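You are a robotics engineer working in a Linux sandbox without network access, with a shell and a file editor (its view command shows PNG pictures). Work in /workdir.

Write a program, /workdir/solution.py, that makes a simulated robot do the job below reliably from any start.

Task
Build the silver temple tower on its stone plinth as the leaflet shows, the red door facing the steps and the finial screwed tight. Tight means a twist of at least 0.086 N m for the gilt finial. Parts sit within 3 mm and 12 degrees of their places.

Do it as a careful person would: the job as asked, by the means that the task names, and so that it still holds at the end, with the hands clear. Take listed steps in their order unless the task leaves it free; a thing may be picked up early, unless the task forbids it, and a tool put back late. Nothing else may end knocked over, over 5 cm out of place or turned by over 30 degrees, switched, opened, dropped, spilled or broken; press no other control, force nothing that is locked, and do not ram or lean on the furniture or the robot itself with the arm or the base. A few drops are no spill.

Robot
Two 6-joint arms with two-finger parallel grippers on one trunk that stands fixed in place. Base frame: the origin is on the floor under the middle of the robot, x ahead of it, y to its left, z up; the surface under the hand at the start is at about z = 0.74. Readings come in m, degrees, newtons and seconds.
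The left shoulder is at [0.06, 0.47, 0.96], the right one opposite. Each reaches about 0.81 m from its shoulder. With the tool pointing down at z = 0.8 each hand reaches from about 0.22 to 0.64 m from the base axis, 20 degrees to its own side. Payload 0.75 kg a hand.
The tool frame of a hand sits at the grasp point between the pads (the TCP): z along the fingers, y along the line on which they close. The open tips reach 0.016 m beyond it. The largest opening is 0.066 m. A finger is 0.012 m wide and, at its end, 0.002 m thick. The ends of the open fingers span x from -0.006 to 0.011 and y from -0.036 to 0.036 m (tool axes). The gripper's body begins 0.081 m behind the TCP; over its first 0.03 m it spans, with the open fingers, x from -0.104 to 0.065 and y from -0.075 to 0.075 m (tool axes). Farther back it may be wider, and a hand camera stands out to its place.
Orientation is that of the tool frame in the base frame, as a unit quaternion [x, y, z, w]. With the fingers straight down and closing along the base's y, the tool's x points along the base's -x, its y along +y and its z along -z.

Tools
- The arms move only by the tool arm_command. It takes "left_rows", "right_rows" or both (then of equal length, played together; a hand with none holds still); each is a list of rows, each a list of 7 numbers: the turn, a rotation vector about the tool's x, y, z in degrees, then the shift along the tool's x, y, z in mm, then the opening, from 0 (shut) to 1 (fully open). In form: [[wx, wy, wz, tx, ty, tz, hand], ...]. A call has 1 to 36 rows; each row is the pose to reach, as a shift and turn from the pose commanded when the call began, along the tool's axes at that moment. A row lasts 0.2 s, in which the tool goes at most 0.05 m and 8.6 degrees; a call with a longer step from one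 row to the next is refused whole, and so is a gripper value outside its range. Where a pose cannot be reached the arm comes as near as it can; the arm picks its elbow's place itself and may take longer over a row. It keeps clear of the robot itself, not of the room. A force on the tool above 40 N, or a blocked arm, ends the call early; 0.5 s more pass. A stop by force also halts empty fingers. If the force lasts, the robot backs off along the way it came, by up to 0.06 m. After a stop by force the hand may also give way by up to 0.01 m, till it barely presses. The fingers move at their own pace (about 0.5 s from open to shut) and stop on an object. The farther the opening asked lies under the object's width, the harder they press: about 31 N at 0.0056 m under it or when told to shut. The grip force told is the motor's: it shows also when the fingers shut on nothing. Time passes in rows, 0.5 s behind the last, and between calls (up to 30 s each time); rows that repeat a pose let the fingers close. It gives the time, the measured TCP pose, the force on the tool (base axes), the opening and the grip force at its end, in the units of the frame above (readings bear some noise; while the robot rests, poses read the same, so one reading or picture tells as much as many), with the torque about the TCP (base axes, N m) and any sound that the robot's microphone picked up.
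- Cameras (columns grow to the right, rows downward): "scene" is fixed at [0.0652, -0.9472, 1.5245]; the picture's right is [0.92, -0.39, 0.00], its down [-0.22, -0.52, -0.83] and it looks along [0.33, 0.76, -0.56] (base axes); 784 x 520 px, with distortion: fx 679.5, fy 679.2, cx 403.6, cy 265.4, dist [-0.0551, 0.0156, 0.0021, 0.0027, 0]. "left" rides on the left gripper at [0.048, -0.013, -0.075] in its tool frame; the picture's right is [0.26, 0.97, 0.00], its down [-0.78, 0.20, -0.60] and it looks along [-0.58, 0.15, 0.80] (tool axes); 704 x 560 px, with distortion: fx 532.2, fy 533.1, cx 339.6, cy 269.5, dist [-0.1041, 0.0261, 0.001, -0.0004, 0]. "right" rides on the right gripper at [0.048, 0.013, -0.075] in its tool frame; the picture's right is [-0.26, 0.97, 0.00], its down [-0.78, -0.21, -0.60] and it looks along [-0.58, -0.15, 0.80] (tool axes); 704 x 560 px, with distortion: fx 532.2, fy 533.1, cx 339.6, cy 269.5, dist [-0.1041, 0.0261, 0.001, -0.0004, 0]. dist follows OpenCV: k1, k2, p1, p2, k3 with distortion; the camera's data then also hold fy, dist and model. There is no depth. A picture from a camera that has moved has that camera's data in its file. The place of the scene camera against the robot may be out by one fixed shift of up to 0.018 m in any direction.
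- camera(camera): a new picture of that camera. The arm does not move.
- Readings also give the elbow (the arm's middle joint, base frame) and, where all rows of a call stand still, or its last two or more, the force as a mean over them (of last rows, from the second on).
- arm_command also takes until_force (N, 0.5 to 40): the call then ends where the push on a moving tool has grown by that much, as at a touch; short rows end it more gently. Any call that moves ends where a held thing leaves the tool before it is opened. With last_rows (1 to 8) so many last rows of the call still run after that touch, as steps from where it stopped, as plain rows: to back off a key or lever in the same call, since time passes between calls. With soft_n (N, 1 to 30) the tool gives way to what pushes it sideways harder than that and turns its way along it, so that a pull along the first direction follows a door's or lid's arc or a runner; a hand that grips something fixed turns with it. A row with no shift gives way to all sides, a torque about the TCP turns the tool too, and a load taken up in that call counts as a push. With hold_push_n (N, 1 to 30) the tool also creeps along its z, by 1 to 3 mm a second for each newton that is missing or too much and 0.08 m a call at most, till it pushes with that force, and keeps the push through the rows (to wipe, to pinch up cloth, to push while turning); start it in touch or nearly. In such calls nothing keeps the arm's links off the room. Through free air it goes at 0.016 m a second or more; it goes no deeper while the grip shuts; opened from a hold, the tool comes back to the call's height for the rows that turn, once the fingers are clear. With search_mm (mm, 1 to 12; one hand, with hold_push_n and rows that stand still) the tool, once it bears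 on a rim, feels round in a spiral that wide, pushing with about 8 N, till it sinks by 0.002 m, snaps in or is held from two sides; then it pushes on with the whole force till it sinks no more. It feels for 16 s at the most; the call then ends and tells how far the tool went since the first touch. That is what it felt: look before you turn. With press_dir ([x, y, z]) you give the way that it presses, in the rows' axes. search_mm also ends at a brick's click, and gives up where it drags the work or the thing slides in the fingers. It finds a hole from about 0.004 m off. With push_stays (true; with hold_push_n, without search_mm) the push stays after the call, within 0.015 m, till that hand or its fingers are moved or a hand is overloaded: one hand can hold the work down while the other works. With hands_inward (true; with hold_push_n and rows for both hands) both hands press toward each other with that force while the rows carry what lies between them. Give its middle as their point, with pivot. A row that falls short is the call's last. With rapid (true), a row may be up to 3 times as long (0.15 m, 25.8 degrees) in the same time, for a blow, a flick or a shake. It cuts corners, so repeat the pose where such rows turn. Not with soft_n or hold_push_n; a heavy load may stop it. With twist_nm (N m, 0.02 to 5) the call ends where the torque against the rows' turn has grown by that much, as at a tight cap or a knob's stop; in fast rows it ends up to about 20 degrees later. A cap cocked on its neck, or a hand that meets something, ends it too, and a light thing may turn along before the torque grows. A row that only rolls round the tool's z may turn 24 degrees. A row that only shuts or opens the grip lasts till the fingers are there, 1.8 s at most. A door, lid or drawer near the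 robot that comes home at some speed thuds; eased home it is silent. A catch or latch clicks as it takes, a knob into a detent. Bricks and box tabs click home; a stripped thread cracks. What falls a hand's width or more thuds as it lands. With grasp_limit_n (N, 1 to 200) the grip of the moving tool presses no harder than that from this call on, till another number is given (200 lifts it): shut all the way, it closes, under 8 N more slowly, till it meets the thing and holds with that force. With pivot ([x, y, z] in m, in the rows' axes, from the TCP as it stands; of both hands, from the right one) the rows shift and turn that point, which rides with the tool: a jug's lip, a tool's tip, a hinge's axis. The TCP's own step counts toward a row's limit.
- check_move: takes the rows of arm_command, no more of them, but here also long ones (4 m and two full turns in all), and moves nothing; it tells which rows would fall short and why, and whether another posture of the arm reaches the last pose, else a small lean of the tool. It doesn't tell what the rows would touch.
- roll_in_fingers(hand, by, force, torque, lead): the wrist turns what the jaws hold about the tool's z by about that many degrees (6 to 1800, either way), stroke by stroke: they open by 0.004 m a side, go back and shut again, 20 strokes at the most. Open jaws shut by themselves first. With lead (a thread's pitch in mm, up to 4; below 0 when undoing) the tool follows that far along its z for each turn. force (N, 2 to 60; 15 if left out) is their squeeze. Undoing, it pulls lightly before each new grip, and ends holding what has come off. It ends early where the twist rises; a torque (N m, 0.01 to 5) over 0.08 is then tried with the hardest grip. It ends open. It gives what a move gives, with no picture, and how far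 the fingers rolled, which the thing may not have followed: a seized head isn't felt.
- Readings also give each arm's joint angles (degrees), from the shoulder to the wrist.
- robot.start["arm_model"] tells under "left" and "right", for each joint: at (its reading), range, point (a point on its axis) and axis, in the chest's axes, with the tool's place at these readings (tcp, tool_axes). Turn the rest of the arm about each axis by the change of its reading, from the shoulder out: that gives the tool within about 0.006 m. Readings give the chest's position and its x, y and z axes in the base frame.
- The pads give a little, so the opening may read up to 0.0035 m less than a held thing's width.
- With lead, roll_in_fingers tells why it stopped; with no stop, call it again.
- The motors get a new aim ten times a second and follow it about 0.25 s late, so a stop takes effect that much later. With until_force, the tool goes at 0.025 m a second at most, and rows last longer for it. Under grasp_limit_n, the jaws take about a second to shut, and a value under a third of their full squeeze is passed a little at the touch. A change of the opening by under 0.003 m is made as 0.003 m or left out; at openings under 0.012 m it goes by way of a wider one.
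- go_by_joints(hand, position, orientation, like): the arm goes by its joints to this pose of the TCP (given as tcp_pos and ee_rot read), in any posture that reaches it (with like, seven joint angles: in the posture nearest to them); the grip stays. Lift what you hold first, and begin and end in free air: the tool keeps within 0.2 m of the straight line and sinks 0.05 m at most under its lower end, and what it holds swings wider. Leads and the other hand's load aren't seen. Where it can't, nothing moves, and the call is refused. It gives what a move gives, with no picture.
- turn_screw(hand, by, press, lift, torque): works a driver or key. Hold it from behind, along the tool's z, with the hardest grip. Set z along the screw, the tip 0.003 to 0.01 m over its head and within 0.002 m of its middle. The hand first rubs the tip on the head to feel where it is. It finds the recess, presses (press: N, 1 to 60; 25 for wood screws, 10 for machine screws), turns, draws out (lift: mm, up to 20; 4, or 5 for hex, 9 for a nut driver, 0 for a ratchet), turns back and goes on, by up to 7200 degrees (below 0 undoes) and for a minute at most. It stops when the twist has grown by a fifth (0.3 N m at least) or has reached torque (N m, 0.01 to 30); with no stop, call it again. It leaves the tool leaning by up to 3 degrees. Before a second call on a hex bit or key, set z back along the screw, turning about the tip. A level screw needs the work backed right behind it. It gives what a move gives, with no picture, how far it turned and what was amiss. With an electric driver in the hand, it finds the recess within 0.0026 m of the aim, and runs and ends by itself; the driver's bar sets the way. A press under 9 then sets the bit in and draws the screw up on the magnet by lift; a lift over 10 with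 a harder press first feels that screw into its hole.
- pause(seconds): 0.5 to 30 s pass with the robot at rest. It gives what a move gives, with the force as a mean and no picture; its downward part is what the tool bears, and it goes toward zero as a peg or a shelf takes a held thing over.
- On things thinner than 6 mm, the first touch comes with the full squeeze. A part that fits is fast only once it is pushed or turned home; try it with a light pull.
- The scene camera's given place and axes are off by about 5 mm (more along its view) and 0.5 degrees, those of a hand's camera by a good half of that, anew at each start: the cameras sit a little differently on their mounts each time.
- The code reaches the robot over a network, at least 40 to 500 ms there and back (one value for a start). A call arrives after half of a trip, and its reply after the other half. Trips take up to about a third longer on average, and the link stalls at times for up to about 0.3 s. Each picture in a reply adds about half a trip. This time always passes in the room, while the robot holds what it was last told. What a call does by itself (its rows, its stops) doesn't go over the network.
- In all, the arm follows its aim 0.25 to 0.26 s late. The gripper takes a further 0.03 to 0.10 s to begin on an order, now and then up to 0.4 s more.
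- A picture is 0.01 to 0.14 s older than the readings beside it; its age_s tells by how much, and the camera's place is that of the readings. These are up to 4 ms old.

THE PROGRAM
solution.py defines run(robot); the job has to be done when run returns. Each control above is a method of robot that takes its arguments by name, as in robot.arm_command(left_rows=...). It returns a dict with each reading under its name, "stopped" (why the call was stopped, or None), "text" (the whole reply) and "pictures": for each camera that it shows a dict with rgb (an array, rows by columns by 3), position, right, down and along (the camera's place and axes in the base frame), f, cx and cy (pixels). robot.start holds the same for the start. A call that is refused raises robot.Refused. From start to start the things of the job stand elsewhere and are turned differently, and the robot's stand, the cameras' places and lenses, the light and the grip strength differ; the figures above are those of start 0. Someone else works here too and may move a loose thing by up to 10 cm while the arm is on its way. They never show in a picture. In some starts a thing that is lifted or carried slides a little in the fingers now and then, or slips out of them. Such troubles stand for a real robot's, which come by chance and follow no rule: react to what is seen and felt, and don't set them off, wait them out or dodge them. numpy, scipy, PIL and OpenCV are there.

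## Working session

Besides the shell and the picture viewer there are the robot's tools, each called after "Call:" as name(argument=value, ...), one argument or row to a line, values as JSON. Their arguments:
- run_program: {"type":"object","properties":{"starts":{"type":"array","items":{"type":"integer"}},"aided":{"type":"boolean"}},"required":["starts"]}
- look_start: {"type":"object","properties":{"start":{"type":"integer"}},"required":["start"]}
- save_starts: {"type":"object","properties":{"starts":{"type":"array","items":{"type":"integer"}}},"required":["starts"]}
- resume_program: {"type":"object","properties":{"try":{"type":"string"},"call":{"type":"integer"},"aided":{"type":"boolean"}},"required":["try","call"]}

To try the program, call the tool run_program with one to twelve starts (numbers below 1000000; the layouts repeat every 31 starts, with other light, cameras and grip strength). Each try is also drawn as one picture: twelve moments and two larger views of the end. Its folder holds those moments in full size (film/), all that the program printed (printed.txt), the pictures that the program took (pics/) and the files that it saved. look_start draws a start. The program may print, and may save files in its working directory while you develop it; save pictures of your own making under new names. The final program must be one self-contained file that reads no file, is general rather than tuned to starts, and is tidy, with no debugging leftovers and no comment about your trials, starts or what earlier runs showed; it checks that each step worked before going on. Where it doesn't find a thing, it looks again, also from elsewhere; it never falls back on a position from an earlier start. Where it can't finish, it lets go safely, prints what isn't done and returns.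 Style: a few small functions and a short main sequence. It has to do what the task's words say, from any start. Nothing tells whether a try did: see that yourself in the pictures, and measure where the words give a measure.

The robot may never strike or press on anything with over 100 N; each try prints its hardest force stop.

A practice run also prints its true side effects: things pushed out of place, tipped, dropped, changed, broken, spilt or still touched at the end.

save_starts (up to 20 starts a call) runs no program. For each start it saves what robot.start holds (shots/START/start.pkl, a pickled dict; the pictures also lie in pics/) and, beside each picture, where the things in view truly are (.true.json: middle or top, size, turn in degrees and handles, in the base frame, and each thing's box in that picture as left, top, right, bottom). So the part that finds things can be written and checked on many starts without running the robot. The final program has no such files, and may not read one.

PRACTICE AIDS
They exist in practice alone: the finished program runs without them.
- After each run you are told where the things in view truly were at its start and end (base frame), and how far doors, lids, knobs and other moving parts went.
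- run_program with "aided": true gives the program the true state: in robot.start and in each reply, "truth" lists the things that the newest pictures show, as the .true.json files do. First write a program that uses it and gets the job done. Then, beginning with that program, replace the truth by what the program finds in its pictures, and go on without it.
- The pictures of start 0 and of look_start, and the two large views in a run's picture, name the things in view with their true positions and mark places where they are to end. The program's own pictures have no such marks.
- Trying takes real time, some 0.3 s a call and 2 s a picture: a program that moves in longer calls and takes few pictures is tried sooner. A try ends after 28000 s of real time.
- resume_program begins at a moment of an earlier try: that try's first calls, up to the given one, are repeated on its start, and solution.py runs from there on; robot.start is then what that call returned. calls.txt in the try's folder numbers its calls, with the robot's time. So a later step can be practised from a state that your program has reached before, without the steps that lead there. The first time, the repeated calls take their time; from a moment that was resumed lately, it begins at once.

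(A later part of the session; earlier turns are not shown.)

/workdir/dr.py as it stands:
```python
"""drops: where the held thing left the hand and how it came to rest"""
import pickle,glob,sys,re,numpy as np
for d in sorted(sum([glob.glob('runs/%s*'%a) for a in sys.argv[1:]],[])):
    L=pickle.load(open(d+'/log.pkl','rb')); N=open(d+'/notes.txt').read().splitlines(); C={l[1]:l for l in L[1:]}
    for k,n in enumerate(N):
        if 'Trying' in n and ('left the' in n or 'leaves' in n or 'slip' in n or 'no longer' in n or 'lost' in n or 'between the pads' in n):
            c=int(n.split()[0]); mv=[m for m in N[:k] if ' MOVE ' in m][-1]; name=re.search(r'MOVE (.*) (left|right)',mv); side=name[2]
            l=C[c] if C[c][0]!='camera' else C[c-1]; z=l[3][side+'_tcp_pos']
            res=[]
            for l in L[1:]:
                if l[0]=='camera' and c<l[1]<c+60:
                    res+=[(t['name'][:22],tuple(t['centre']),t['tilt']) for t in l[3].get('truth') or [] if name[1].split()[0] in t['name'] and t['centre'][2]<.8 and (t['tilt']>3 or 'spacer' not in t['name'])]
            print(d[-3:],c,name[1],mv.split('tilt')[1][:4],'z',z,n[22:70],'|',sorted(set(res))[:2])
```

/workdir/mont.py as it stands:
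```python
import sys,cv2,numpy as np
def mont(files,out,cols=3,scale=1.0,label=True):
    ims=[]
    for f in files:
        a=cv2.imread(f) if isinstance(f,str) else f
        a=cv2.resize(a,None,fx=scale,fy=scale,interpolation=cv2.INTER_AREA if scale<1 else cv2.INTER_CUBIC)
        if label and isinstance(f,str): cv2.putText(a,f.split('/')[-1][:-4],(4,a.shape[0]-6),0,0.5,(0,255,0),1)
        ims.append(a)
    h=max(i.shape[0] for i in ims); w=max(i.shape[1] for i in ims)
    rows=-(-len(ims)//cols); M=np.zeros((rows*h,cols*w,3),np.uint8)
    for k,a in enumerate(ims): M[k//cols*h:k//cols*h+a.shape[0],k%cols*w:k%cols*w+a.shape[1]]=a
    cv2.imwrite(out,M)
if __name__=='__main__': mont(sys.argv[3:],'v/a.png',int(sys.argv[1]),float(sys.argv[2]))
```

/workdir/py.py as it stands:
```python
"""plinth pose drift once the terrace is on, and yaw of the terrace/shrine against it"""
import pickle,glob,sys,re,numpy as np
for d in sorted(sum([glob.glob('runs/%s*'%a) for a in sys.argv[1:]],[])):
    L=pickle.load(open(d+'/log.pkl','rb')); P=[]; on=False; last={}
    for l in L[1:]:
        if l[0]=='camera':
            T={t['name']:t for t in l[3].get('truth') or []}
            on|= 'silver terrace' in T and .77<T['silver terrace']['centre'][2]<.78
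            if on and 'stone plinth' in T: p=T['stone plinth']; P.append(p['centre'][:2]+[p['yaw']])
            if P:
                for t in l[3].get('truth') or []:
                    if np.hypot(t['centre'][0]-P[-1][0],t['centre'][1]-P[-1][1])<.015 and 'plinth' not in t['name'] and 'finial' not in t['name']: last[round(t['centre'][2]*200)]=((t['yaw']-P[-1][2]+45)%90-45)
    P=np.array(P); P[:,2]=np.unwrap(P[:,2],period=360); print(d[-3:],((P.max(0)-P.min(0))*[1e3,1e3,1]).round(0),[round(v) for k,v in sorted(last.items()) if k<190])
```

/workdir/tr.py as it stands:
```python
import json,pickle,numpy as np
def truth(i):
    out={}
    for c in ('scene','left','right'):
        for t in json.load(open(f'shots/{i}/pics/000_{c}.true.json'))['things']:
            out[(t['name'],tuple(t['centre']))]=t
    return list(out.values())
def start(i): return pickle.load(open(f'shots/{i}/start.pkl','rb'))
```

```bash
cd /workdir && python3 py.py 032; python3 dr.py 032; python3 al5.py 032; python3 st.py 032 | head -60
```

```text
313 [5. 3. 1.] [0, 1, 0, 1, 0, 1, 0, 0, -1, -2, -2, -4]
317 [14.  3.  2.] [1, 0, 0, 0, 0, 0, -1, 0, -2, 0, -4, -5]
319 [2. 0. 0.] [0, 0, 0, 0, 0, 0, 0, 0, -1, 0, -2, -2]
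320 [7. 1. 4.] [-1, 0, -1, 0, -1, 0, -1, 0, -2, 0, -3, -4]
321 [1. 0. 0.] [0, 1, 0, 1, 0, 1, 0, 0, -2, 0, -3, -4]
322 [0. 1. 0.] [0, 0, -1, 0, -1, 0, -1, 0, -1, 0, -2, -3]
326 [1. 1. 2.] [0, 0, 0, 0, 0, 1, 0, 0, -1, -1, -2, -1]
330 [1. 1. 1.] [0, 0, 0, 0, 0, 0, 0, 0, -1, -1, -2, -3]
331 [1. 2. 1.] [0, 0, 0, 0, -1, -1, -1, 0, -1, 0, -3, -4]
334 [1. 1. 1.] [0, 0, 0, 0, 0, 0, 0, 0, -1, -2, -2, -3]
336 [1. 0. 1.] [-1, 0, -1, 0, -1, 1, 0, -1, -2, -2, -3, -5]
340 [1. 3. 0.] [-1, 0, -1, 0, -1, 0, -1, 0, -2, 0, -3, -3]
326 131 narrowest roof  30  z [0.4966, 0.1249, 0.8085] stopped in row 19 (left hand): the held thing le | [('narrowest silver roof', (0.592, 0.255, 0.748), 0)]
326 233 terrace  40  z [0.4864, 0.0493, 0.9449] stopped in row 7 (left hand): the held thing lef | [('silver terrace', (0.507, 0.011, 0.747), 0)]
330 313 spacer  37  z [0.4549, 0.0068, 0.7577] the spacer is not between the pads, which are 0  | []
340 403 spacer  33  z [0.5865, 0.0688, 0.756] the spacer is not between the pads, which are 0  | []
ledge 0.222 finial False 214
 first ok [ 0  3 11 42 37 30]
 two: 313:109(2.1,2.2) 313:123(0.6,0.8) 313:133(2.4,2.4) 313:141(0.9,0.7) 313:152(2.1,2.7) 313:166(2.4,2.5) 313:173(2.0,2.5) 313:187(0.8,0.9) 313:259(1.8,2.5) 313:265(1.0,0.9) 313:325(1.4,1.5) 313:334(0.7,1.6) 313:376(2.5,3.0) 313:390(1.2,1.3) 313:442(1.7,10.1) 313:489(1.7,1.9) 313:498(1.2,1.2) 313:512(2.9,3.2) 313:521(1.2,1.3) 313:530(1.1,2.6) 313:542(3.0,3.1) 313:549(1.5,1.3) 313:556(1.5,1.4) 313:568(3.0,13.2) 313:612(1.0,1.2) 313:624(-0.4,-0.3) 313:713(0.5,8.8) 313:765(1.2,1.5) 313:770(-0.3,-0.2) 313:823(1.8,1.9) 313:837(1.0,1.1) 313:900(0.7,1.0) 313:906(0.4,0.2) 320:347(0.0,10.2) 320:627(0.5,8.8) 322:178(0.6,1.4) 334:489(2.0,3.5) 334:693(0.5,9.0) 334:732(3.3,10.5) 336:448(0.6,13.8) 340:121(2.2,2.1) 340:135(2.1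,2.1) 340:149(1.6,2.9) 340:163(1.5,1.6) 340:172(2.5,3.0) 340:179(1.5,1.5) 340:251(0.8,0.9) 340:265(0.7,0.8) 340:276(0.9,0.8) 340:284(0.8,0.8) 340:292(1.0,1.0) 340:306(0.9,0.5) 340:320(2.5,12.6) 340:381(1.4,9.2) 340:532(1.1,1.1) 340:539(0.7,0.6) 340:550(1.1,1.2) 340:564(1.1,1.3) 340:575(2.3,12.3) 340:774(0.9,0.9) 340:788(2.4,2.7) 340:802(1.2,1.2) 340:816(1.4,1.4) 340:820(3.2,10.1) 340:869(2.7,3.1) 340:883(2.7,2.7) 340:895(3.8,3.9) 340:899(2.4,2.1) 340:913(3.2,3.2) 340:919(3.0,3.1) 340:1037(2.5,2.7) 340:1048(3.2,3.4) 340:1062(3.7,3.8) 340:1076(4.1,4.2) 340:1176(3.1,4.1) 340:1183(3.8,4.4) 340:1197(4.4,4.5) 340:1211(3.7,4.1) 340:1315(0.6,0.7) 340:1329(0.9,1.7)
ledge 0.222 finial True 18
 first ok [0 0 1 4 2 1]
 two: 313:1053(-0.2,0.0) 313:1059(0.3,0.5) 319:784(1.0,6.9) 320:751(3.6,9.0) 330:798(5.0,10.6) 331:787(1.4,1.5) 334:901(0.4,0.5) 334:915(1.6,2.0) 336:774(2.6,8.3) 340:1433(2.9,3.9)
ledge 0.208 finial False 144
 first ok [ 0 12 42 24 28 17]
 two: 313:727(4.3,9.5) 313:977(0.7,8.4) 317:412(5.0,10.3) 320:311(4.9,11.6) 320:353(4.6,11.2) 320:594(1.4,9.0) 321:176(4.3,10.7) 331:234(4.7,10.2) 334:833(2.3,8.8) 336:502(4.2,8.6) 340:334(2.1,10.8) 340:938(3.9,13.9)
0 0.25 50 41
0.25 0.5 57 52
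0.5 0.8 23 20
0.8 1.2 10 9
1.2 9 18 13
313 [8, 2, 2, 2, 0, 8, 2, 0, 2, 2, 2, 0, 2]
317 [0, 0, 0, 0, 0, 0, 0, 0, 0, 0, 0, 0, 0]
319 [0, 0, 0, 0, 0, 0, 0, 0, 0, 0, 0, 0, 0]
320 [0, 0, 0, 0, 0, 0, 0, 0, 0, 0, 0, 0, 0]
321 [0, 0, 0, 0, 0, 0, 0, 0, 0, 0, 0, 0, 0]
322 [0, 0, 1, 0, 0, 0, 0, 0, 0, 0, 0, 0, 0]
326 [0, 0, 0, 0, 0, 0, 0, 0, 0, 0, 0, 0, 0]
330 [0, 0, 0, 0, 0, 0, 0, 0, 0, 0, 0, 0, 0]
331 [0, 0, 0, 0, 0, 0, 0, 0, 0, 0, 0, 0, 1]
334 [0, 0, 0, 0, 0, 1, 0, 0, 0, 0, 0, 0, 2]
336 [0, 0, 0, 0, 0, 0, 0, 0, 0, 0, 0, 0, 0]
340 [6, 6, 0, 0, 4, 0, 0, 0, 4, 6, 0, 4, 4, 2, 1]
313 94 held terrace [-0.1, -0.5, -3.7, -2.9, -0.0, -0.0, 1.37] | 94 rod terrace [0.1, 1.6, 0.75] | 111 dab2 terrace | 124 dab3 terrace | 125 dab4 terrace | 134 dab5 terrace | 135 dab6 terrace | 142 dab7 terrace | 143 dab8 terrace | 153 dab9 terrace | 154 dab10 terrace | 167 dab11 terrace | 168 dab12 terrace | 174 dab13 terrace | 175 dab14 terrace | 188 dab15 terrace | 189 dab16 terrace | 193 dab17 terrace | 261 dab2 shrine | 266 dab3 shrine | 267 dab4 shrine | 272 dab5 shrine | 327 dab2 widest | 335 dab3 widest | 336 dab4 widest | 339 dab5 widest | 378 dab2 spacer | 391 dab3 spacer | 392 dab4 spacer | 396 dab5 spacer | 426 held wide [0.0, -0.3, -4.8, -4.4, -0.0, 0.0, 1.0] | 444 dab2 wide | 491 dab2 spacer | 499 dab3 spacer | 500 dab4 spacer | 513 dab5 spacer | 514 dab6 spacer | 522 dab7 spacer | 523 dab8 spacer | 531 dab9 spacer | 532 dab10 spacer | 543 dab11 spacer | 544 dab12 spacer | 550 dab13 spacer | 551 dab14 spacer | 557 dab15 spacer | 558 dab16 spacer | 569 dab17 spacer | 570 dab18 spacer | 614 dab2 medium | 625 dab3 medium | 626 dab4 medium | 637 dab5 medium | 692 held spacer [-1.0, 1.4, -0.7, 4.4, -0.0, 0.0, 1.39] | 715 dab2 spacer | 716 held spacer [-0.1, -0.6, -2.9, -1.5, -0.0, -0.0, 1.49] | 767 dab2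 narrow | 771 dab3 narrow | 772 dab4 narrow | 776 dab5 narrow | 825 dab2 spacer | 838 dab3 spacer | 839 dab4 spacer | 847 dab5 spacer | 902 dab2 narrowest | 907 dab3 narrowest | 908 dab4 narrowest | 916 dab5 narrowest | 1055 dab2 finial | 1060 dab3 finial | 1061 dab4 finial | 1072 dab5 finial
317 646 held spacer [-1.0, 1.8, -2.0, 3.7, -0.0, 0.0, 1.51]
319 112 held shrine [0.1, -3.2, -3.1, 1.1, 0.0, -0.0, 1.68] | 431 held spacer [1.1, -0.5, -0.2, -0.0, -4.4, 0.0, 1.5] | 434 held spacer [-0.8, 0.1, 0.3, 0.0, 4.1, 0.0, 1.51] | 534 held spacer [-0.6, -2.1, -1.6, -6.9, -0.0, 0.0, 1.12] | 786 dab2 finial | 787 held finial [-1.2, -0.0, -2.7, -0.0, -1.6, -0.0, 0.69]
320 349 dab2 spacer | 629 dab2 crown | 740 held finial [3.2, 0.3, 0.2, 0.0, -1.0, -0.0, 0.89] | 753 dab2 finial
321 
322 180 dab2 widest | 185 dab3 widest | 186 held widest [0.0, -0.5, 0.5, -3.6, -0.0, -0.0, 0.88] | 616 held crown [-0.5, 0.1, 0.0, 0.0, 4.0, 0.0, 1.16]
326 407 held widest [-0.0, 0.2, -4.1, 2.6, -0.0, -0.0, 0.88] | 894 held crown [0.8, -0.3, -1.5, 0.0, -4.0, 0.0, 0.85] | 896 held crown [-0.7, 0.0, 0.3, -0.0, 4.1, 0.0, 0.97]
330 184 held widest [-0.0, 0.1, -3.0, -0.8, -0.0, 0.0, 0.9] | 429 rod medium [4.2, -1.7, 0.9] | 800 dab2 finial
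331 450 held spacer [0.6, -0.3, -1.0, -0.0, -3.6, 0.0, 1.77] | 548 held spacer [0.2, 1.1, -0.3, 4.7, 0.0, 0.0, 1.46] | 552 held spacer [0.1, -0.7, -0.3, -3.8, -0.0, 0.0, 1.0] | 789 dab2 finial | 792 dab3 finial
334 284 grasp widest [2.9, 1.5, -1.1] | 471 held spacer [1.4, 0.9, -1.5, 0.0, -4.0, -0.0, 1.2] | 491 dab2 spacer | 499 dab3 spacer | 695 dab2 narrow | 722 held spacer [0.5, -0.1, -1.2, 0.0, -3.6, -0.0, 1.48] | 734 dab2 spacer | 882 rod finial [0.2, -2.0, 0.78] | 903 dab2 finial | 916 dab3 finial | 917 dab4 finial | 928 dab5 finial
336 450 dab2 spacer | 776 dab2 finial
340 105 rod terrace [0.0, 2.0, 0.88] | 123 dab2 terrace | 136 dab3 terrace | 137 dab4 terrace | 150 dab5 terrace | 151 dab6 terrace | 164 dab7 terrace | 165 dab8 terrace | 173 dab9 terrace | 174 dab10 terrace | 180 dab11 terrace | 181 dab12 terrace | 194 dab13 terrace | 234 held shrine [-3.3, -1.4, -0.6, -0.0, 3.0, 0.0, 1.19] | 253 dab2 shrine | 266 dab3 shrine | 267 dab4 shrine | 277 dab5 shrine | 278 dab6 shrine | 285 dab7 shrine | 286 dab8 shrine | 293 dab9 shrine | 294 dab10 shrine | 307 dab11 shrine | 308 dab12 shrine | 321 dab13 shrine | 322 dab14 shrine | 368 rod widest [1.0, -2.9, 0.77] | 383 dab2 widest | 518 rod wide [-1.1, 1.7, 0.75] | 534 dab2 wide | 540 dab3 wide | 541 dab4 wide | 551 dab5 wide | 552 dab6 wide | 565 dab7 wide | 566 dab8 wide | 576 dab9 wide | 577 dab10 wide | 758 rod narrow [-0.7, 3.0, 0.92] | 776 dab2 narrow | 789 dab3 narrow | 790 dab4 narrow | 803 dab5 narrow | 804 dab6 narrow | 817 dab7 narrow | 818 dab8 narrow | 821 dab9 narrow | 822 dab10 narrow | 871 dab2 spacer | 884 dab3 spacer | 885 dab4 spacer | 896 dab5 spacer | 897 dab6 spacer | 900 dab7 spacer | 901 dab8 spacer | 914 dab9 spacer | 915 dab10 spacer | 920 dab11 spacer | 921 dab12 spacer | 931 dab13 spacer | 969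 rod narrowest [0.7, -3.1, 0.53] | 1018 rod crown [-0.3, 1.9, 0.84] | 1039 dab2 crown | 1049 dab3 crown | 1050 dab4 crown | 1063 dab5 crown | 1064 dab6 crown | 1077 dab7 crown | 1078 dab8 crown | 1082 dab9 crown | 1083 held crown [-1.0, -0.1, 1.2, 0.0, 6.6, -0.0, 0.96] | 1178 dab2 crown | 1184 dab3 crown | 1185 dab4 crown | 1198 dab5 crown | 1199 dab6 crown | 1212 dab7 crown | 1213 dab8 crown | 1226 dab9 crown | 1227 held crown [0.1, 0.8, -4.1, -0.0, 6.1, -0.0, 0.71] | 1304 held crown [-1.0, -1.5, -0.3, 4.4, 0.0, 0.0, 0.32] | 1317 dab2 crown | 1330 dab3 crown | 1331 dab4 crown | 1343 dab5 crown | 1344 held crown [0.1, -0.8, 1.6, -5.1, 0.0, 0.0, 0.29] | 1435 dab2 finial | 1447 dab3 finial
refit 178 med 1.34 -1.03@326:49 -0.62@334:220 0.84@334:712 0.89@317:679 0.89@330:638 0.91@334:46 0.95@321:620 0.98@321:83 0.98@330:614
refit plinth 179 med 0.52 0.11@334:935 0.14@330:170 0.19@330:407 0.21@330:496 0.23@326:123 0.26@330:262 0.27@326:636 0.27@330:564 0.28@326:186
held 731 med 1.01 0.21@340:1307 0.23@340:1160 0.26@340:1314 0.29@340:1344 0.32@340:1304 0.35@340:1309 0.55@322:160 0.55@330:576 0.55@336:293
rod 146 med 0.92 0.53@340:969 0.59@331:324 0.63@331:658 0.67@313:313 0.67@321:370 0.67@334:294 0.68@321:257 0.69@321:553 0.72@321:327
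sits 132 med 0.86 0.40@330:407 0.44@330:458 0.45@326:487 0.45@330:496 0.49@340:502 0.57@331:354 0.58@340:599 0.60@326:569 0.61@330:262
refit shrine 50 med 1.32 -1.01@317:164 -0.99@317:167 -0.96@317:172 -0.74@317:162 -0.68@317:170 0.80@320:122 0.90@330:123 0.97@331:123 0.99@336:134
sits shrine 12 med 0.07 0.00@322:152 -0.00@326:385 0.01@340:348 0.04@319:145 0.06@330:170 0.06@331:198 0.07@317:307 0.07@336:186 0.08@320:183
refit finial 30 med 0.77 0.43@340:1384 0.51@336:746 0.55@321:747 0.57@330:776 0.58@319:768 0.61@330:757 0.61@334:863 0.63@340:1407 0.66@322:653
held fin 60 med 0.89 0.48@321:760 0.52@321:758 0.53@336:758 0.56@336:756 0.60@336:777 0.62@321:764 0.62@321:777 0.62@336:766 0.63@319:780
rod fin 12 med 0.76 0.44@317:956 0.65@313:1039 0.67@331:774 0.68@322:669 0.70@326:962 0.71@330:792 0.76@321:760 0.76@340:1420 0.78@334:882
sits finial 14 med 0.92 -0.09@319:719 0.04@320:711 0.79@320:760 0.82@336:785 0.88@340:1454 0.89@321:782 0.91@330:806 0.92@326:978 0.94@334:935
```

View /workdir/runs/032_start340/film.png

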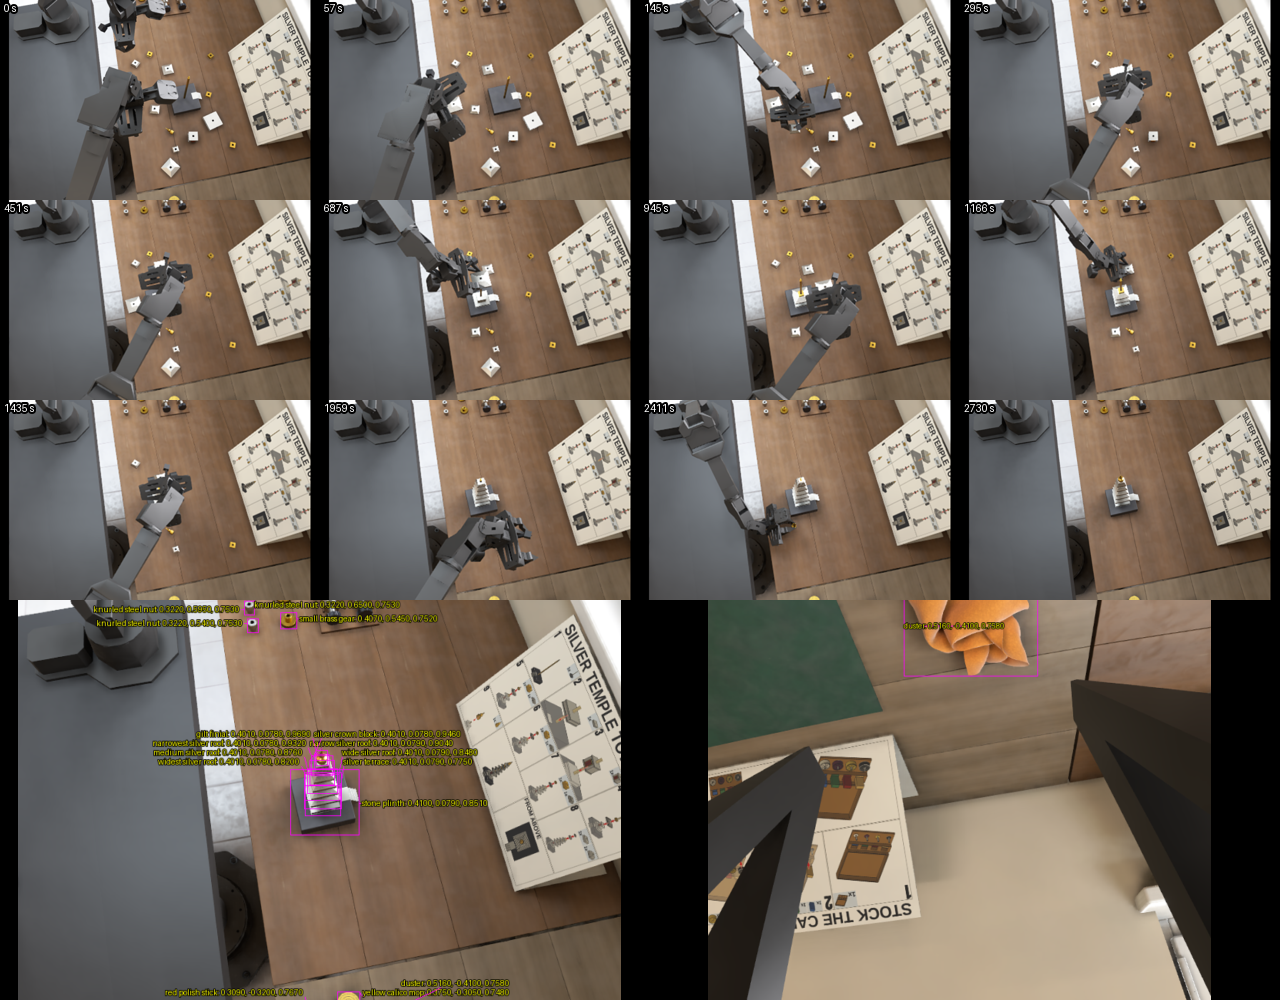

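```bash
cd /workdir && cat al5.py && cat al6.py | head -40 && cat tdbg.py dbg.py && sed -n 1,400p runs/032_start340/notes.txt | cut -c1-170 | sed -n 20,75p
```

```text
"""dab depths"""
import sys,glob,re,numpy as np
rows=[]
for d in sorted(sum((glob.glob('runs/'+a+'*') for a in sys.argv[1:]),[])):
    cur=None; name=None; k=0
    N=open(d+'/notes.txt').read().split('\n')
    for i,l in enumerate(N):
        w=l.split()
        if len(w)<2: continue
        if w[1]=='MOVE': name=w[2]; k=0
        if w[1]=='over':
            v=np.array(re.search(r'\[(.*)\]',l)[1].split(),float); cur=dict(d=d[-3:],call=int(w[0]),name=name,ledge=float(w[2]),over=v,s=[],k=k); rows.append(cur); k+=1
        if w[1]=='sink' and cur:
            v=np.array(re.search(r'\[(.*)\]',l)[1].split(),float); cur['s'].append(8-v[2]); cur['v']=v; cur['next']=N[i+1].split()[1]
for L in (0.222,0.208):
  for fin in (False,True):
    R=[r for r in rows if r['ledge']==L and (r['name']=='finial')==fin]
    if not R: continue
    print('ledge',L,'finial',fin,len(R))
    print(' first ok',np.histogram([r['s'][0] for r in R if len(r['s'])==1],np.arange(4,11))[0])
    print(' two:',' '.join('%s:%d(%.1f,%.1f)'%(r['d'],r['call'],*r['s']) for r in R if len(r['s'])==2))
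F=[r for r in rows if r['ledge']==.222 and r['k']==0 and r['s']]
e=np.array([np.hypot(*r['over'][:2]) for r in F]); ok=np.array([max(r['s'])>5 for r in F])
for a,b in zip((0,.25,.5,.8,1.2),(.25,.5,.8,1.2,9)): m=(e>=a)&(e<b); print(a,b,m.sum(),ok[m].sum())
import collections
c=collections.defaultdict(list); 
for i,r in enumerate(rows):
    if r['ledge']==.222 and r['s'] and max(r['s'])>5: c[r['d']].append(r['k'])
for k,v in c.items(): print(k,v)
"""al6.py run:call(rod note): truth of part and tower at each held picture, with estimates"""
from al2 import *
for a in sys.argv[1:]:
    d,c=a.split(':'); d=glob.glob('runs/'+d)[0]; c=int(c)
    N=open(d+'/notes.txt').read().splitlines(); k=[i for i,n in enumerate(N) if ' rod [' in n and int(n.split()[0])<=c][-1]
    calls=[int(n.split()[0]) for n in N[k-3:k]]+[int(n.split()[0]) for n in N[k+1:k+40] if ' held ' in n][:2]
    mv=[m for m in N[:k] if ' MOVE ' in m][-1]; sh=K[re.search(r'MOVE (.*) (left|right)',mv)[1]]
    arms,V,L,S=full(d,only=calls); B=restore(d,calls[0]); vs=[V[c] for c in calls]
    end=STUD.on(ROD,B.level()); both,q=end.fit(vs[1:3],B.plinth,[.001,.001,0,0,0,0],5); print(a,sh.name,'rod est',both[:2,3]*1e3,'yaw',yaw_of(both).round())
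    ims=[]
    for c,v in list(zip(calls,vs))[1:]:
        T=v.truth; part=[t for t in T if t['centre'][2]>.95 and ('silver' in t['name'] or 'gilt' in t['name'])]
        pl=[t for t in T if 'plinth' in t['name']]; rod=[(standing(*t['centre'][:2],t['yaw'])@shift(y=.009))[:2,3] for t in pl]
        g=standing(*part[0]['centre'][:2],yaw_of(both),part[0]['centre'][2]-sh.height/2)
        p,qp=sh.fit([v],g,[.0015,.0015,.002,0,0,2],5); p,qp=sh.fit([v],p,[.0005,.0005,.001,1,1,1],1); mid=carry(p,[UP*sh.height/2])[0]
        print(c,'true part',[(t['centre'],t['tilt']) for t in part],'true rod',rod,[t['tilt'] for t in pl],'est',mid,p[:2,2]*57,'in tool',(inv(v.arm.tool(v.joints))@p)[:3,3]*1e3)
        ims.append(draw(v,[(end,both),(sh,p)],(both[:3,3]+UP*.225,480),1.6))
    cv2.imwrite('v/a.png',np.vstack([np.hstack(ims[:2]),np.hstack(ims[2:])]))
    inhand=inv(vs[-2].arm.tool(vs[-2].joints))@sh.fit([vs[-2]],vs[-2].arm.tool(vs[-2].joints)@inv(v.arm.tool(v.joints))@p,[.0005,.0005,.001,1,1,1],1)[0]; arm=v.arm
    for l in L[1:]:
        if calls[-2]-1<=l[1]<=calls[-1] and l[0]!='camera':
            arm.read(l[3]); P=arm.tool()@inhand; print(l[1],((P-both)[:3,3]*1e3).round(1),(P[:2,2]*57).round(1),[n[5:75] for n in N if n.split()[0]==str(l[1])])
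import base64
import builtins
NOTES=open('notes.txt','w')
def note(*a): builtins.print('%4d'%SPY[0].n,*a,file=NOTES,flush=True)
def print(*a): note(*a); builtins.print(SPY[0].n,*[str(x)[:400] for x in a])
SPY=[]; STATES={}; RESUME=None; KINDS={k.name:k for k in TOWER+[FINIAL]}
def pack(t): return t and (t.shape.name,t.pose,t.door_known)
def unpack(t): return t and Thing(KINDS[t[0]],t[1],t[2])
def checkpoint(B,extra=None):
    s={k:v for k,v in vars(B).items() if k not in('robot','arms','things','todo')}
    if B.ground is not None: s['ground']=__import__('zlib').compress(B.ground.tobytes())
    STATES[SPY[0].n]=copy.deepcopy(dict(bench=s,things=[pack(t) for t in B.things],todo=len(B.todo),extra=extra,arms=[{k:(pack(v) if k=='held' else v) for k,v in vars(a).items() if k!='robot'} for a in B.arms]))
def restore(robot,S):
    B=Bench.__new__(Bench); vars(B).update(S['bench']); B.robot=robot; B.things=[unpack(t) for t in S['things']]; B.todo=(TOWER+[FINIAL])[13-S['todo']:]; B.arms=[]
    if B.ground is not None: B.ground=np.frombuffer(__import__('zlib').decompress(B.ground),np.float32).reshape(PLANE.shape[:2]).copy()
    for d in S['arms']:
        a=Arm.__new__(Arm); vars(a).update(d); a.held=unpack(a.held); a.robot=robot; B.arms.append(a)
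    return B
_advance=advance
def advance(B): checkpoint(B); _advance(B)
_run=run
def run(robot):
    robot=Spy(robot); SPY.append(robot)
    try:
        if RESUME: S=pickle.loads(base64.b64decode(RESUME)); resumed(restore(robot,S),S['extra'])
        else: _run(robot)
    except Exception as e: print('CRASH',traceback.format_exc(limit=-3))
    finally: robot.camera(camera='scene'); dump(); pickle.dump(STATES,open('states.pkl','wb'))

# ======== debug layer ========
import pickle, time, traceback
np.set_printoptions(precision=4, suppress=True, linewidth=170)
LOG=[]; TAG=['']
class Spy:
    def __init__(s,r): s.r=r; s.start=r.start; s.Refused=r.Refused; s.n=0; s.truth=r.start.get('truth'); LOG.append(('start',{k:v for k,v in r.start.items() if k!='pictures'},{c:{k:v for k,v in p.items() if k!='rgb'} for c,p in (r.start.get("pictures") or {}).items()}))
    def __getattr__(s,name):
        def f(**kw):
            rep=getattr(s.r,name)(**kw); s.n+=1; s.last=rep
            if rep.get('truth'): s.truth=rep['truth']
            if rep.get('stopped'): print('  [call %d %s stopped: %s]'%(s.n,name,rep['stopped']))
            LOG.append((name,s.n,kw,{k:v for k,v in rep.items() if k!='pictures'},{c:{k:v for k,v in p.items() if k!='rgb'} for c,p in (rep.get('pictures') or {}).items()}))
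            return rep
        return f
def dump(): pickle.dump(LOG,open('log.pkl','wb'))
 121 over 0.222 [-0.1 -0.3 -1.8 -0.2  0.1  0.4]
 122 sink 0.214 [-0.5 -1.2  5.8  0.   0.3  0.2]
 123 sink 0.214 [ 0.  -1.5  5.9  0.2  0.   0.3]
 135 over 0.222 [-0.3 -0.1  0.3 -0.1 -0.1  0.3]
 136 sink 0.214 [-0.4  0.1  5.9  0.6  0.4  0.1]
 137 sink 0.214 [ 1.2 -0.5  5.9  0.9 -0.  -0.3]
 149 over 0.222 [ 0.3 -0.4  2.4 -0.1 -0.1  0. ]
 150 sink 0.214 [-0.1 -0.5  6.4  0.5  0.4 -0.1]
 151 sink 0.214 [-0.5 -1.6  5.1  0.9  0.6 -0.5]
 163 over 0.222 [-0.4 -1.6 -0.3 -0.3 -0.   0.1]
 164 sink 0.214 [-0.3 -1.8  6.5  0.1  0.2  0.2]
 165 sink 0.214 [ 0.7 -2.3  6.4  0.1 -0.   0.1]
 172 over 0.222 [ 0.2 -0.4 -0.1 -0.   0.  -0.2]
 173 sink 0.214 [ 0.5 -0.5  5.5  0.5  0.4 -0.2]
 174 sink 0.214 [ 0.2 -0.6  5.   0.7  0.4 -0.3]
 179 over 0.222 [ 0.2  0.3  0.2  0.1 -0.1  0.1]
 180 sink 0.214 [0.5 0.3 6.5 0.4 0.2 0.2]
 181 sink 0.214 [ 1.5 -0.1  6.5  0.5 -0.1  0.1]
 193 over 0.222 [-0.6  0.9 -0.1  0.   0.2  0.2]
 194 sink 0.214 [-0.6  0.7  0.2  0.6  0.9  0.3]
 195 held [-0.1 -0.   0.1 -0.   0.6 -0. ] 1.43
 206 over 0.208 [-0.7  2.1 -0.8 -0.   0.   0.2]
 207 sink 0.2 [-1.3  1.5  2.2  0.5  0.6  0.2]
 208 lower 0.171 [-1.1  0.2  1.   0.1  0.4 -0.1]
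 209 lower 0.142 [-1.   0.5  0.8  0.2  0.3  0.1]
 210 lower 0.114 [-0.2  0.3  0.9  0.3  0.1  0.1]
 211 lower 0.085 [-1.1  0.4 -0.1  0.3  0.1  0.4]
 212 lower 0.056 [-0.7  0.5 -2.2  0.2 -0.1  0.4]
 213 lower 0.027 [-0.4  0.1  1.1  0.2 -0.3  0.4]
 220 refit plinth [-0.9 -0.5 -0.   0.   0.   0.2] 0.48
 220 sits terrace [ 0.5 -0.6 -0.1  0.   0.  -0.1] 1.24
 223 refit shrine room [-0.1 -1.5 -0.   0.   0.   0.6] 1.07
 223 door 2 0.01 -101
 225 refit shrine room [-0.8 -0.5  0.   0.   0.   0.1] 1.27
 225 door 3 0.47 -11
 225 MOVE shrine room right tilt 37 0 [ 0.482 -0.094  0.755] -> [0.392 0.072 0.782]
 227 refit shrine room [-0.3  0.3  0.   0.   0.  -0.1] 1.98
 231 at grasp [-0.5  0.5  0.2 -0.1 -0.  -0.1]
 234 held [-3.3 -1.4 -0.6 -0.   3.   0. ] 1.19
 239 held [ 0.  -0.1  0.2 -0.   0.  -0. ] 1.29
 241 held [ 0.  0.  0.  0. -0.  0.] 1.48
 241 rod [0.004 0.025] [-0.034 -0.029] [0.2 1.3] 1.08
 248 held [-0. -0. -0. -0. -0.  0.] 1.38
 251 over 0.222 [-0.1 -0.1  0.3  0.1  0.1 -0.1]
 252 sink 0.214 [ 0.5 -0.3  7.2  0.4  0.1 -0.2]
 253 sink 0.214 [ 1.7 -1.   7.1  0.6 -0.3 -0.3]
 265 over 0.222 [-1.  -0.1 -1.1  0.3  0.3 -0.1]
 266 sink 0.214 [ 0.3 -0.6  7.3  0.8  0.4 -0.3]
 267 sink 0.214 [ 1.4 -1.   7.2  0.9  0.1 -0.3]
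 276 over 0.222 [ 0.1  0.  -0.4  0.   0.1 -0. ]
 277 sink 0.214 [0.7 0.5 7.1 0.5 0.2 0. ]
 278 sink 0.214 [ 1.3  0.1  7.2  0.5  0.1 -0. ]
 284 over 0.222 [-0.3 -0.4 -0.4  0.   0.3 -0.2]
 285 sink 0.214 [-0.2 -0.5  7.2  0.5  0.5 -0.3]
 286 sink 0.214 [ 0.4 -0.6  7.2  0.8  0.3 -0.3]
 292 over 0.222 [-0.   0.2 -0.   0.1 -0.   0.1]
```

```bash
cd /workdir && cat al2.py | head -30; cat off.py | head -50
```

```text
"""al2.py run name call_of_rod_note : per view estimates against truth"""
from why import *
import re
def case(d,c):
    N=open(d+'/notes.txt').read().splitlines(); k=[i for i,n in enumerate(N) if ' rod [' in n and int(n.split()[0])<=c][-1]
    calls=[int(n.split()[0]) for n in N[k-3:k]+N[k+1:k+2]]
    mv=[m for m in N[:k] if ' MOVE ' in m][-1]; name=re.search(r'MOVE (.*) (left|right)',mv)[1]; sh=K[name]
    arms,V,L,S=full(d,only=calls); B=restore(d,calls[0]); return B,sh,[V[c] for c in calls]
if __name__=='__main__':
  ims=[]
  for a in sys.argv[1:]:
    d,c=a.split(':'); d=glob.glob('runs/'+d)[0]; B,sh,vs=case(d,int(c)); print(a,sh.name,vs[0].arm.fault.round(3))
    end=STUD.on(CAP,.205) if sh is FINIAL else STUD.on(ROD,B.level())
    both,q=end.fit(vs[1:3],B.plinth,[.001,.001,0,0,0,0],5); free,q2=end.fit(vs[1:3],both,[.0005,.0005,.002,0,0,0],4)
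    for v in vs[1:]:
        T=v.truth; part=[t for t in T if t['centre'][2]>.965 and ('silver' in t['name'] or 'gilt' in t['name'])][0]
        tw=np.mean([t['centre'] for t in T if .77<t['centre'][2]<.96 and ('silver' in t['name'] or 'gilt' in t['name'])] or [[0,0,0]],0)
        yaw=yaw_of(B.plinth); g=standing(*part['centre'][:2],yaw,part['centre'][2]-sh.height/2)
        tool=v.arm.tool(v.joints); g[:2,3]+= (both[:2,3]-tw[:2]) if tw.any() else 0
        p,qp=sh.fit([v],g,[.0015,.0015,.002,0,0,2],3); mid=carry(p,[UP*sh.height/2])[0]
        one,q1=end.fit([v],both,[.0005,.0005,0,0,0,0],4)
        print('  part est-true',((mid-part['centre'])*1e3).round(1),round(qp,2),'rod(one view)-both',((one-both)[:2,3]*1e3).round(1),round(q1,2),'eye',((v.eye-both[:3,3])*1e3).round(0),v.joints.round(0))
        ims.append(draw(v,[(end,both),(sh,p)],(both[:3,3]+UP*.225,480),1.6))
    print('  rod est-true',((both[:3,3]-tw)[:2]*1e3).round(1),'free z',((free-both)[:3,3]*1e3).round(1),round(q,2),round(q2,2))
  cv2.imwrite('v/a.png',np.vstack([np.hstack(ims[k:k+3]) for k in range(0,len(ims),3)]))
"""offline helpers: load the current source and replay logged pictures"""
import glob,pickle,sys,types,os,time
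import numpy as np,cv2
sys.modules['sol']=sol=types.ModuleType('sol')
exec(compile(''.join(open(f).read() for f in sorted(glob.glob('/workdir/src/*.py'))),'sol','exec'),sol.__dict__)
sol.note=lambda *a: print('   ',*a)
from sol import *
from mont import mont
from tr import truth
np.set_printoptions(precision=4,suppress=True,linewidth=170)
class Fake: pass
wrap=lambda d,p=360:(d+p/2)%p-p/2
def load(d,only=None):
    """arms, {call:View}, log"""
    L=pickle.load(open(d+'/log.pkl','rb')); r=Fake(); r.start=dict(L[0][1],pictures=L[0][2])
    arms={s:Arm(r,s) for s in('left','right')}; V={}; names=sorted(glob.glob(d+'/pics/*_left.png')+glob.glob(d+'/pics/*_right.png'),key=lambda f:int(f.split('/')[-1].split('_')[0]))[-sum(l[0]=='camera' and l[2]['camera']!='scene' for l in L[1:]):]; k=0
    for l in L[1:]:
        if l[0]=='camera' and l[2]['camera']=='scene': pass
        elif l[0]=='camera' and only is not None and l[1] not in only: k+=1
        elif l[0]=='camera':
            s=l[2]['camera']; p=dict(l[4][s],rgb=cv2.imread(names[k])[...,::-1].copy()); V[l[1]]=View(arms[s],p); V[l[1]].truth=l[3].get('truth'); V[l[1]].file=names[k]; k+=1
        elif l[0]=='note': pass
        else:
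            for a in arms.values(): a.read(l[3])
    return list(arms.values()),V,L
def draw(v,items=(),crop=None,scale=1,mask=False):
    im=cv2.resize(np.ascontiguousarray(v.rgb[...,::-1]),None,fx=scale,fy=scale,interpolation=cv2.INTER_CUBIC)
    if mask:
        cv2.drawContours(im,cv2.findContours(cv2.resize(v.open,None,fx=scale,fy=scale).astype(np.uint8),cv2.RETR_LIST,cv2.CHAIN_APPROX_SIMPLE)[0],-1,(255,0,255),1)
    for sh,pose in items:
        E=sh.edges; rays=carry(inv(pose),[v.eye])-E[:,:3]; a,b=(rays*E[:,6:9]).sum(-1)>0,(rays*E[:,9:12]).sum(-1)>0; w=(a^b)+(a&b)*E[:,12]
        for u in (v.project(carry(pose,E[w>0,:3]))+.5)*scale-.5: cv2.circle(im,tuple((u*16).astype(int).tolist()),14,(0,255,0),-1,cv2.LINE_AA,4)
    if crop is not None:
        c=(v.project(np.array(crop[0]))+.5)*scale; im=cv2.getRectSubPix(im,(crop[1],crop[1]),tuple(map(float,c)))
    return im
import re
def surveyed(d):
    """Bench with cached calibration/things, and the 18 survey views"""
    arms,V,L=load(d); vs=list(V.values())[:18]; r=Fake(); r.start=dict(L[0][1],pictures=L[0][2]); B=Bench(r); B.arms=arms
    F,TH,P=pickle.load(open('/workdir/sv.pkl','rb'))[d]; K={k.name:k for k in TOWER}
    for a,f in zip(arms,F): a.fault=f
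    for v in vs: v.place()
    B.things=[Thing(K[n],p) for n,p in TH if n in K]; B.plinth=P; B.T=truth(int(re.search(r'start(\d+)',d)[1])%31)
    return B,vs
SV=['runs/010_start0','runs/014_start9']+sorted(glob.glob('runs/015_*'))
def full(d,only=None):
    """calibrated views of a tdbg run, and its states"""
    arms,V,L=load(d,only); S=pickle.load(open(d+'/states.pkl','rb')); last=S[max(S)]
    for a,s in zip(arms,last['arms']): a.fault=s['fault']
    for v in V.values(): v.place()
```

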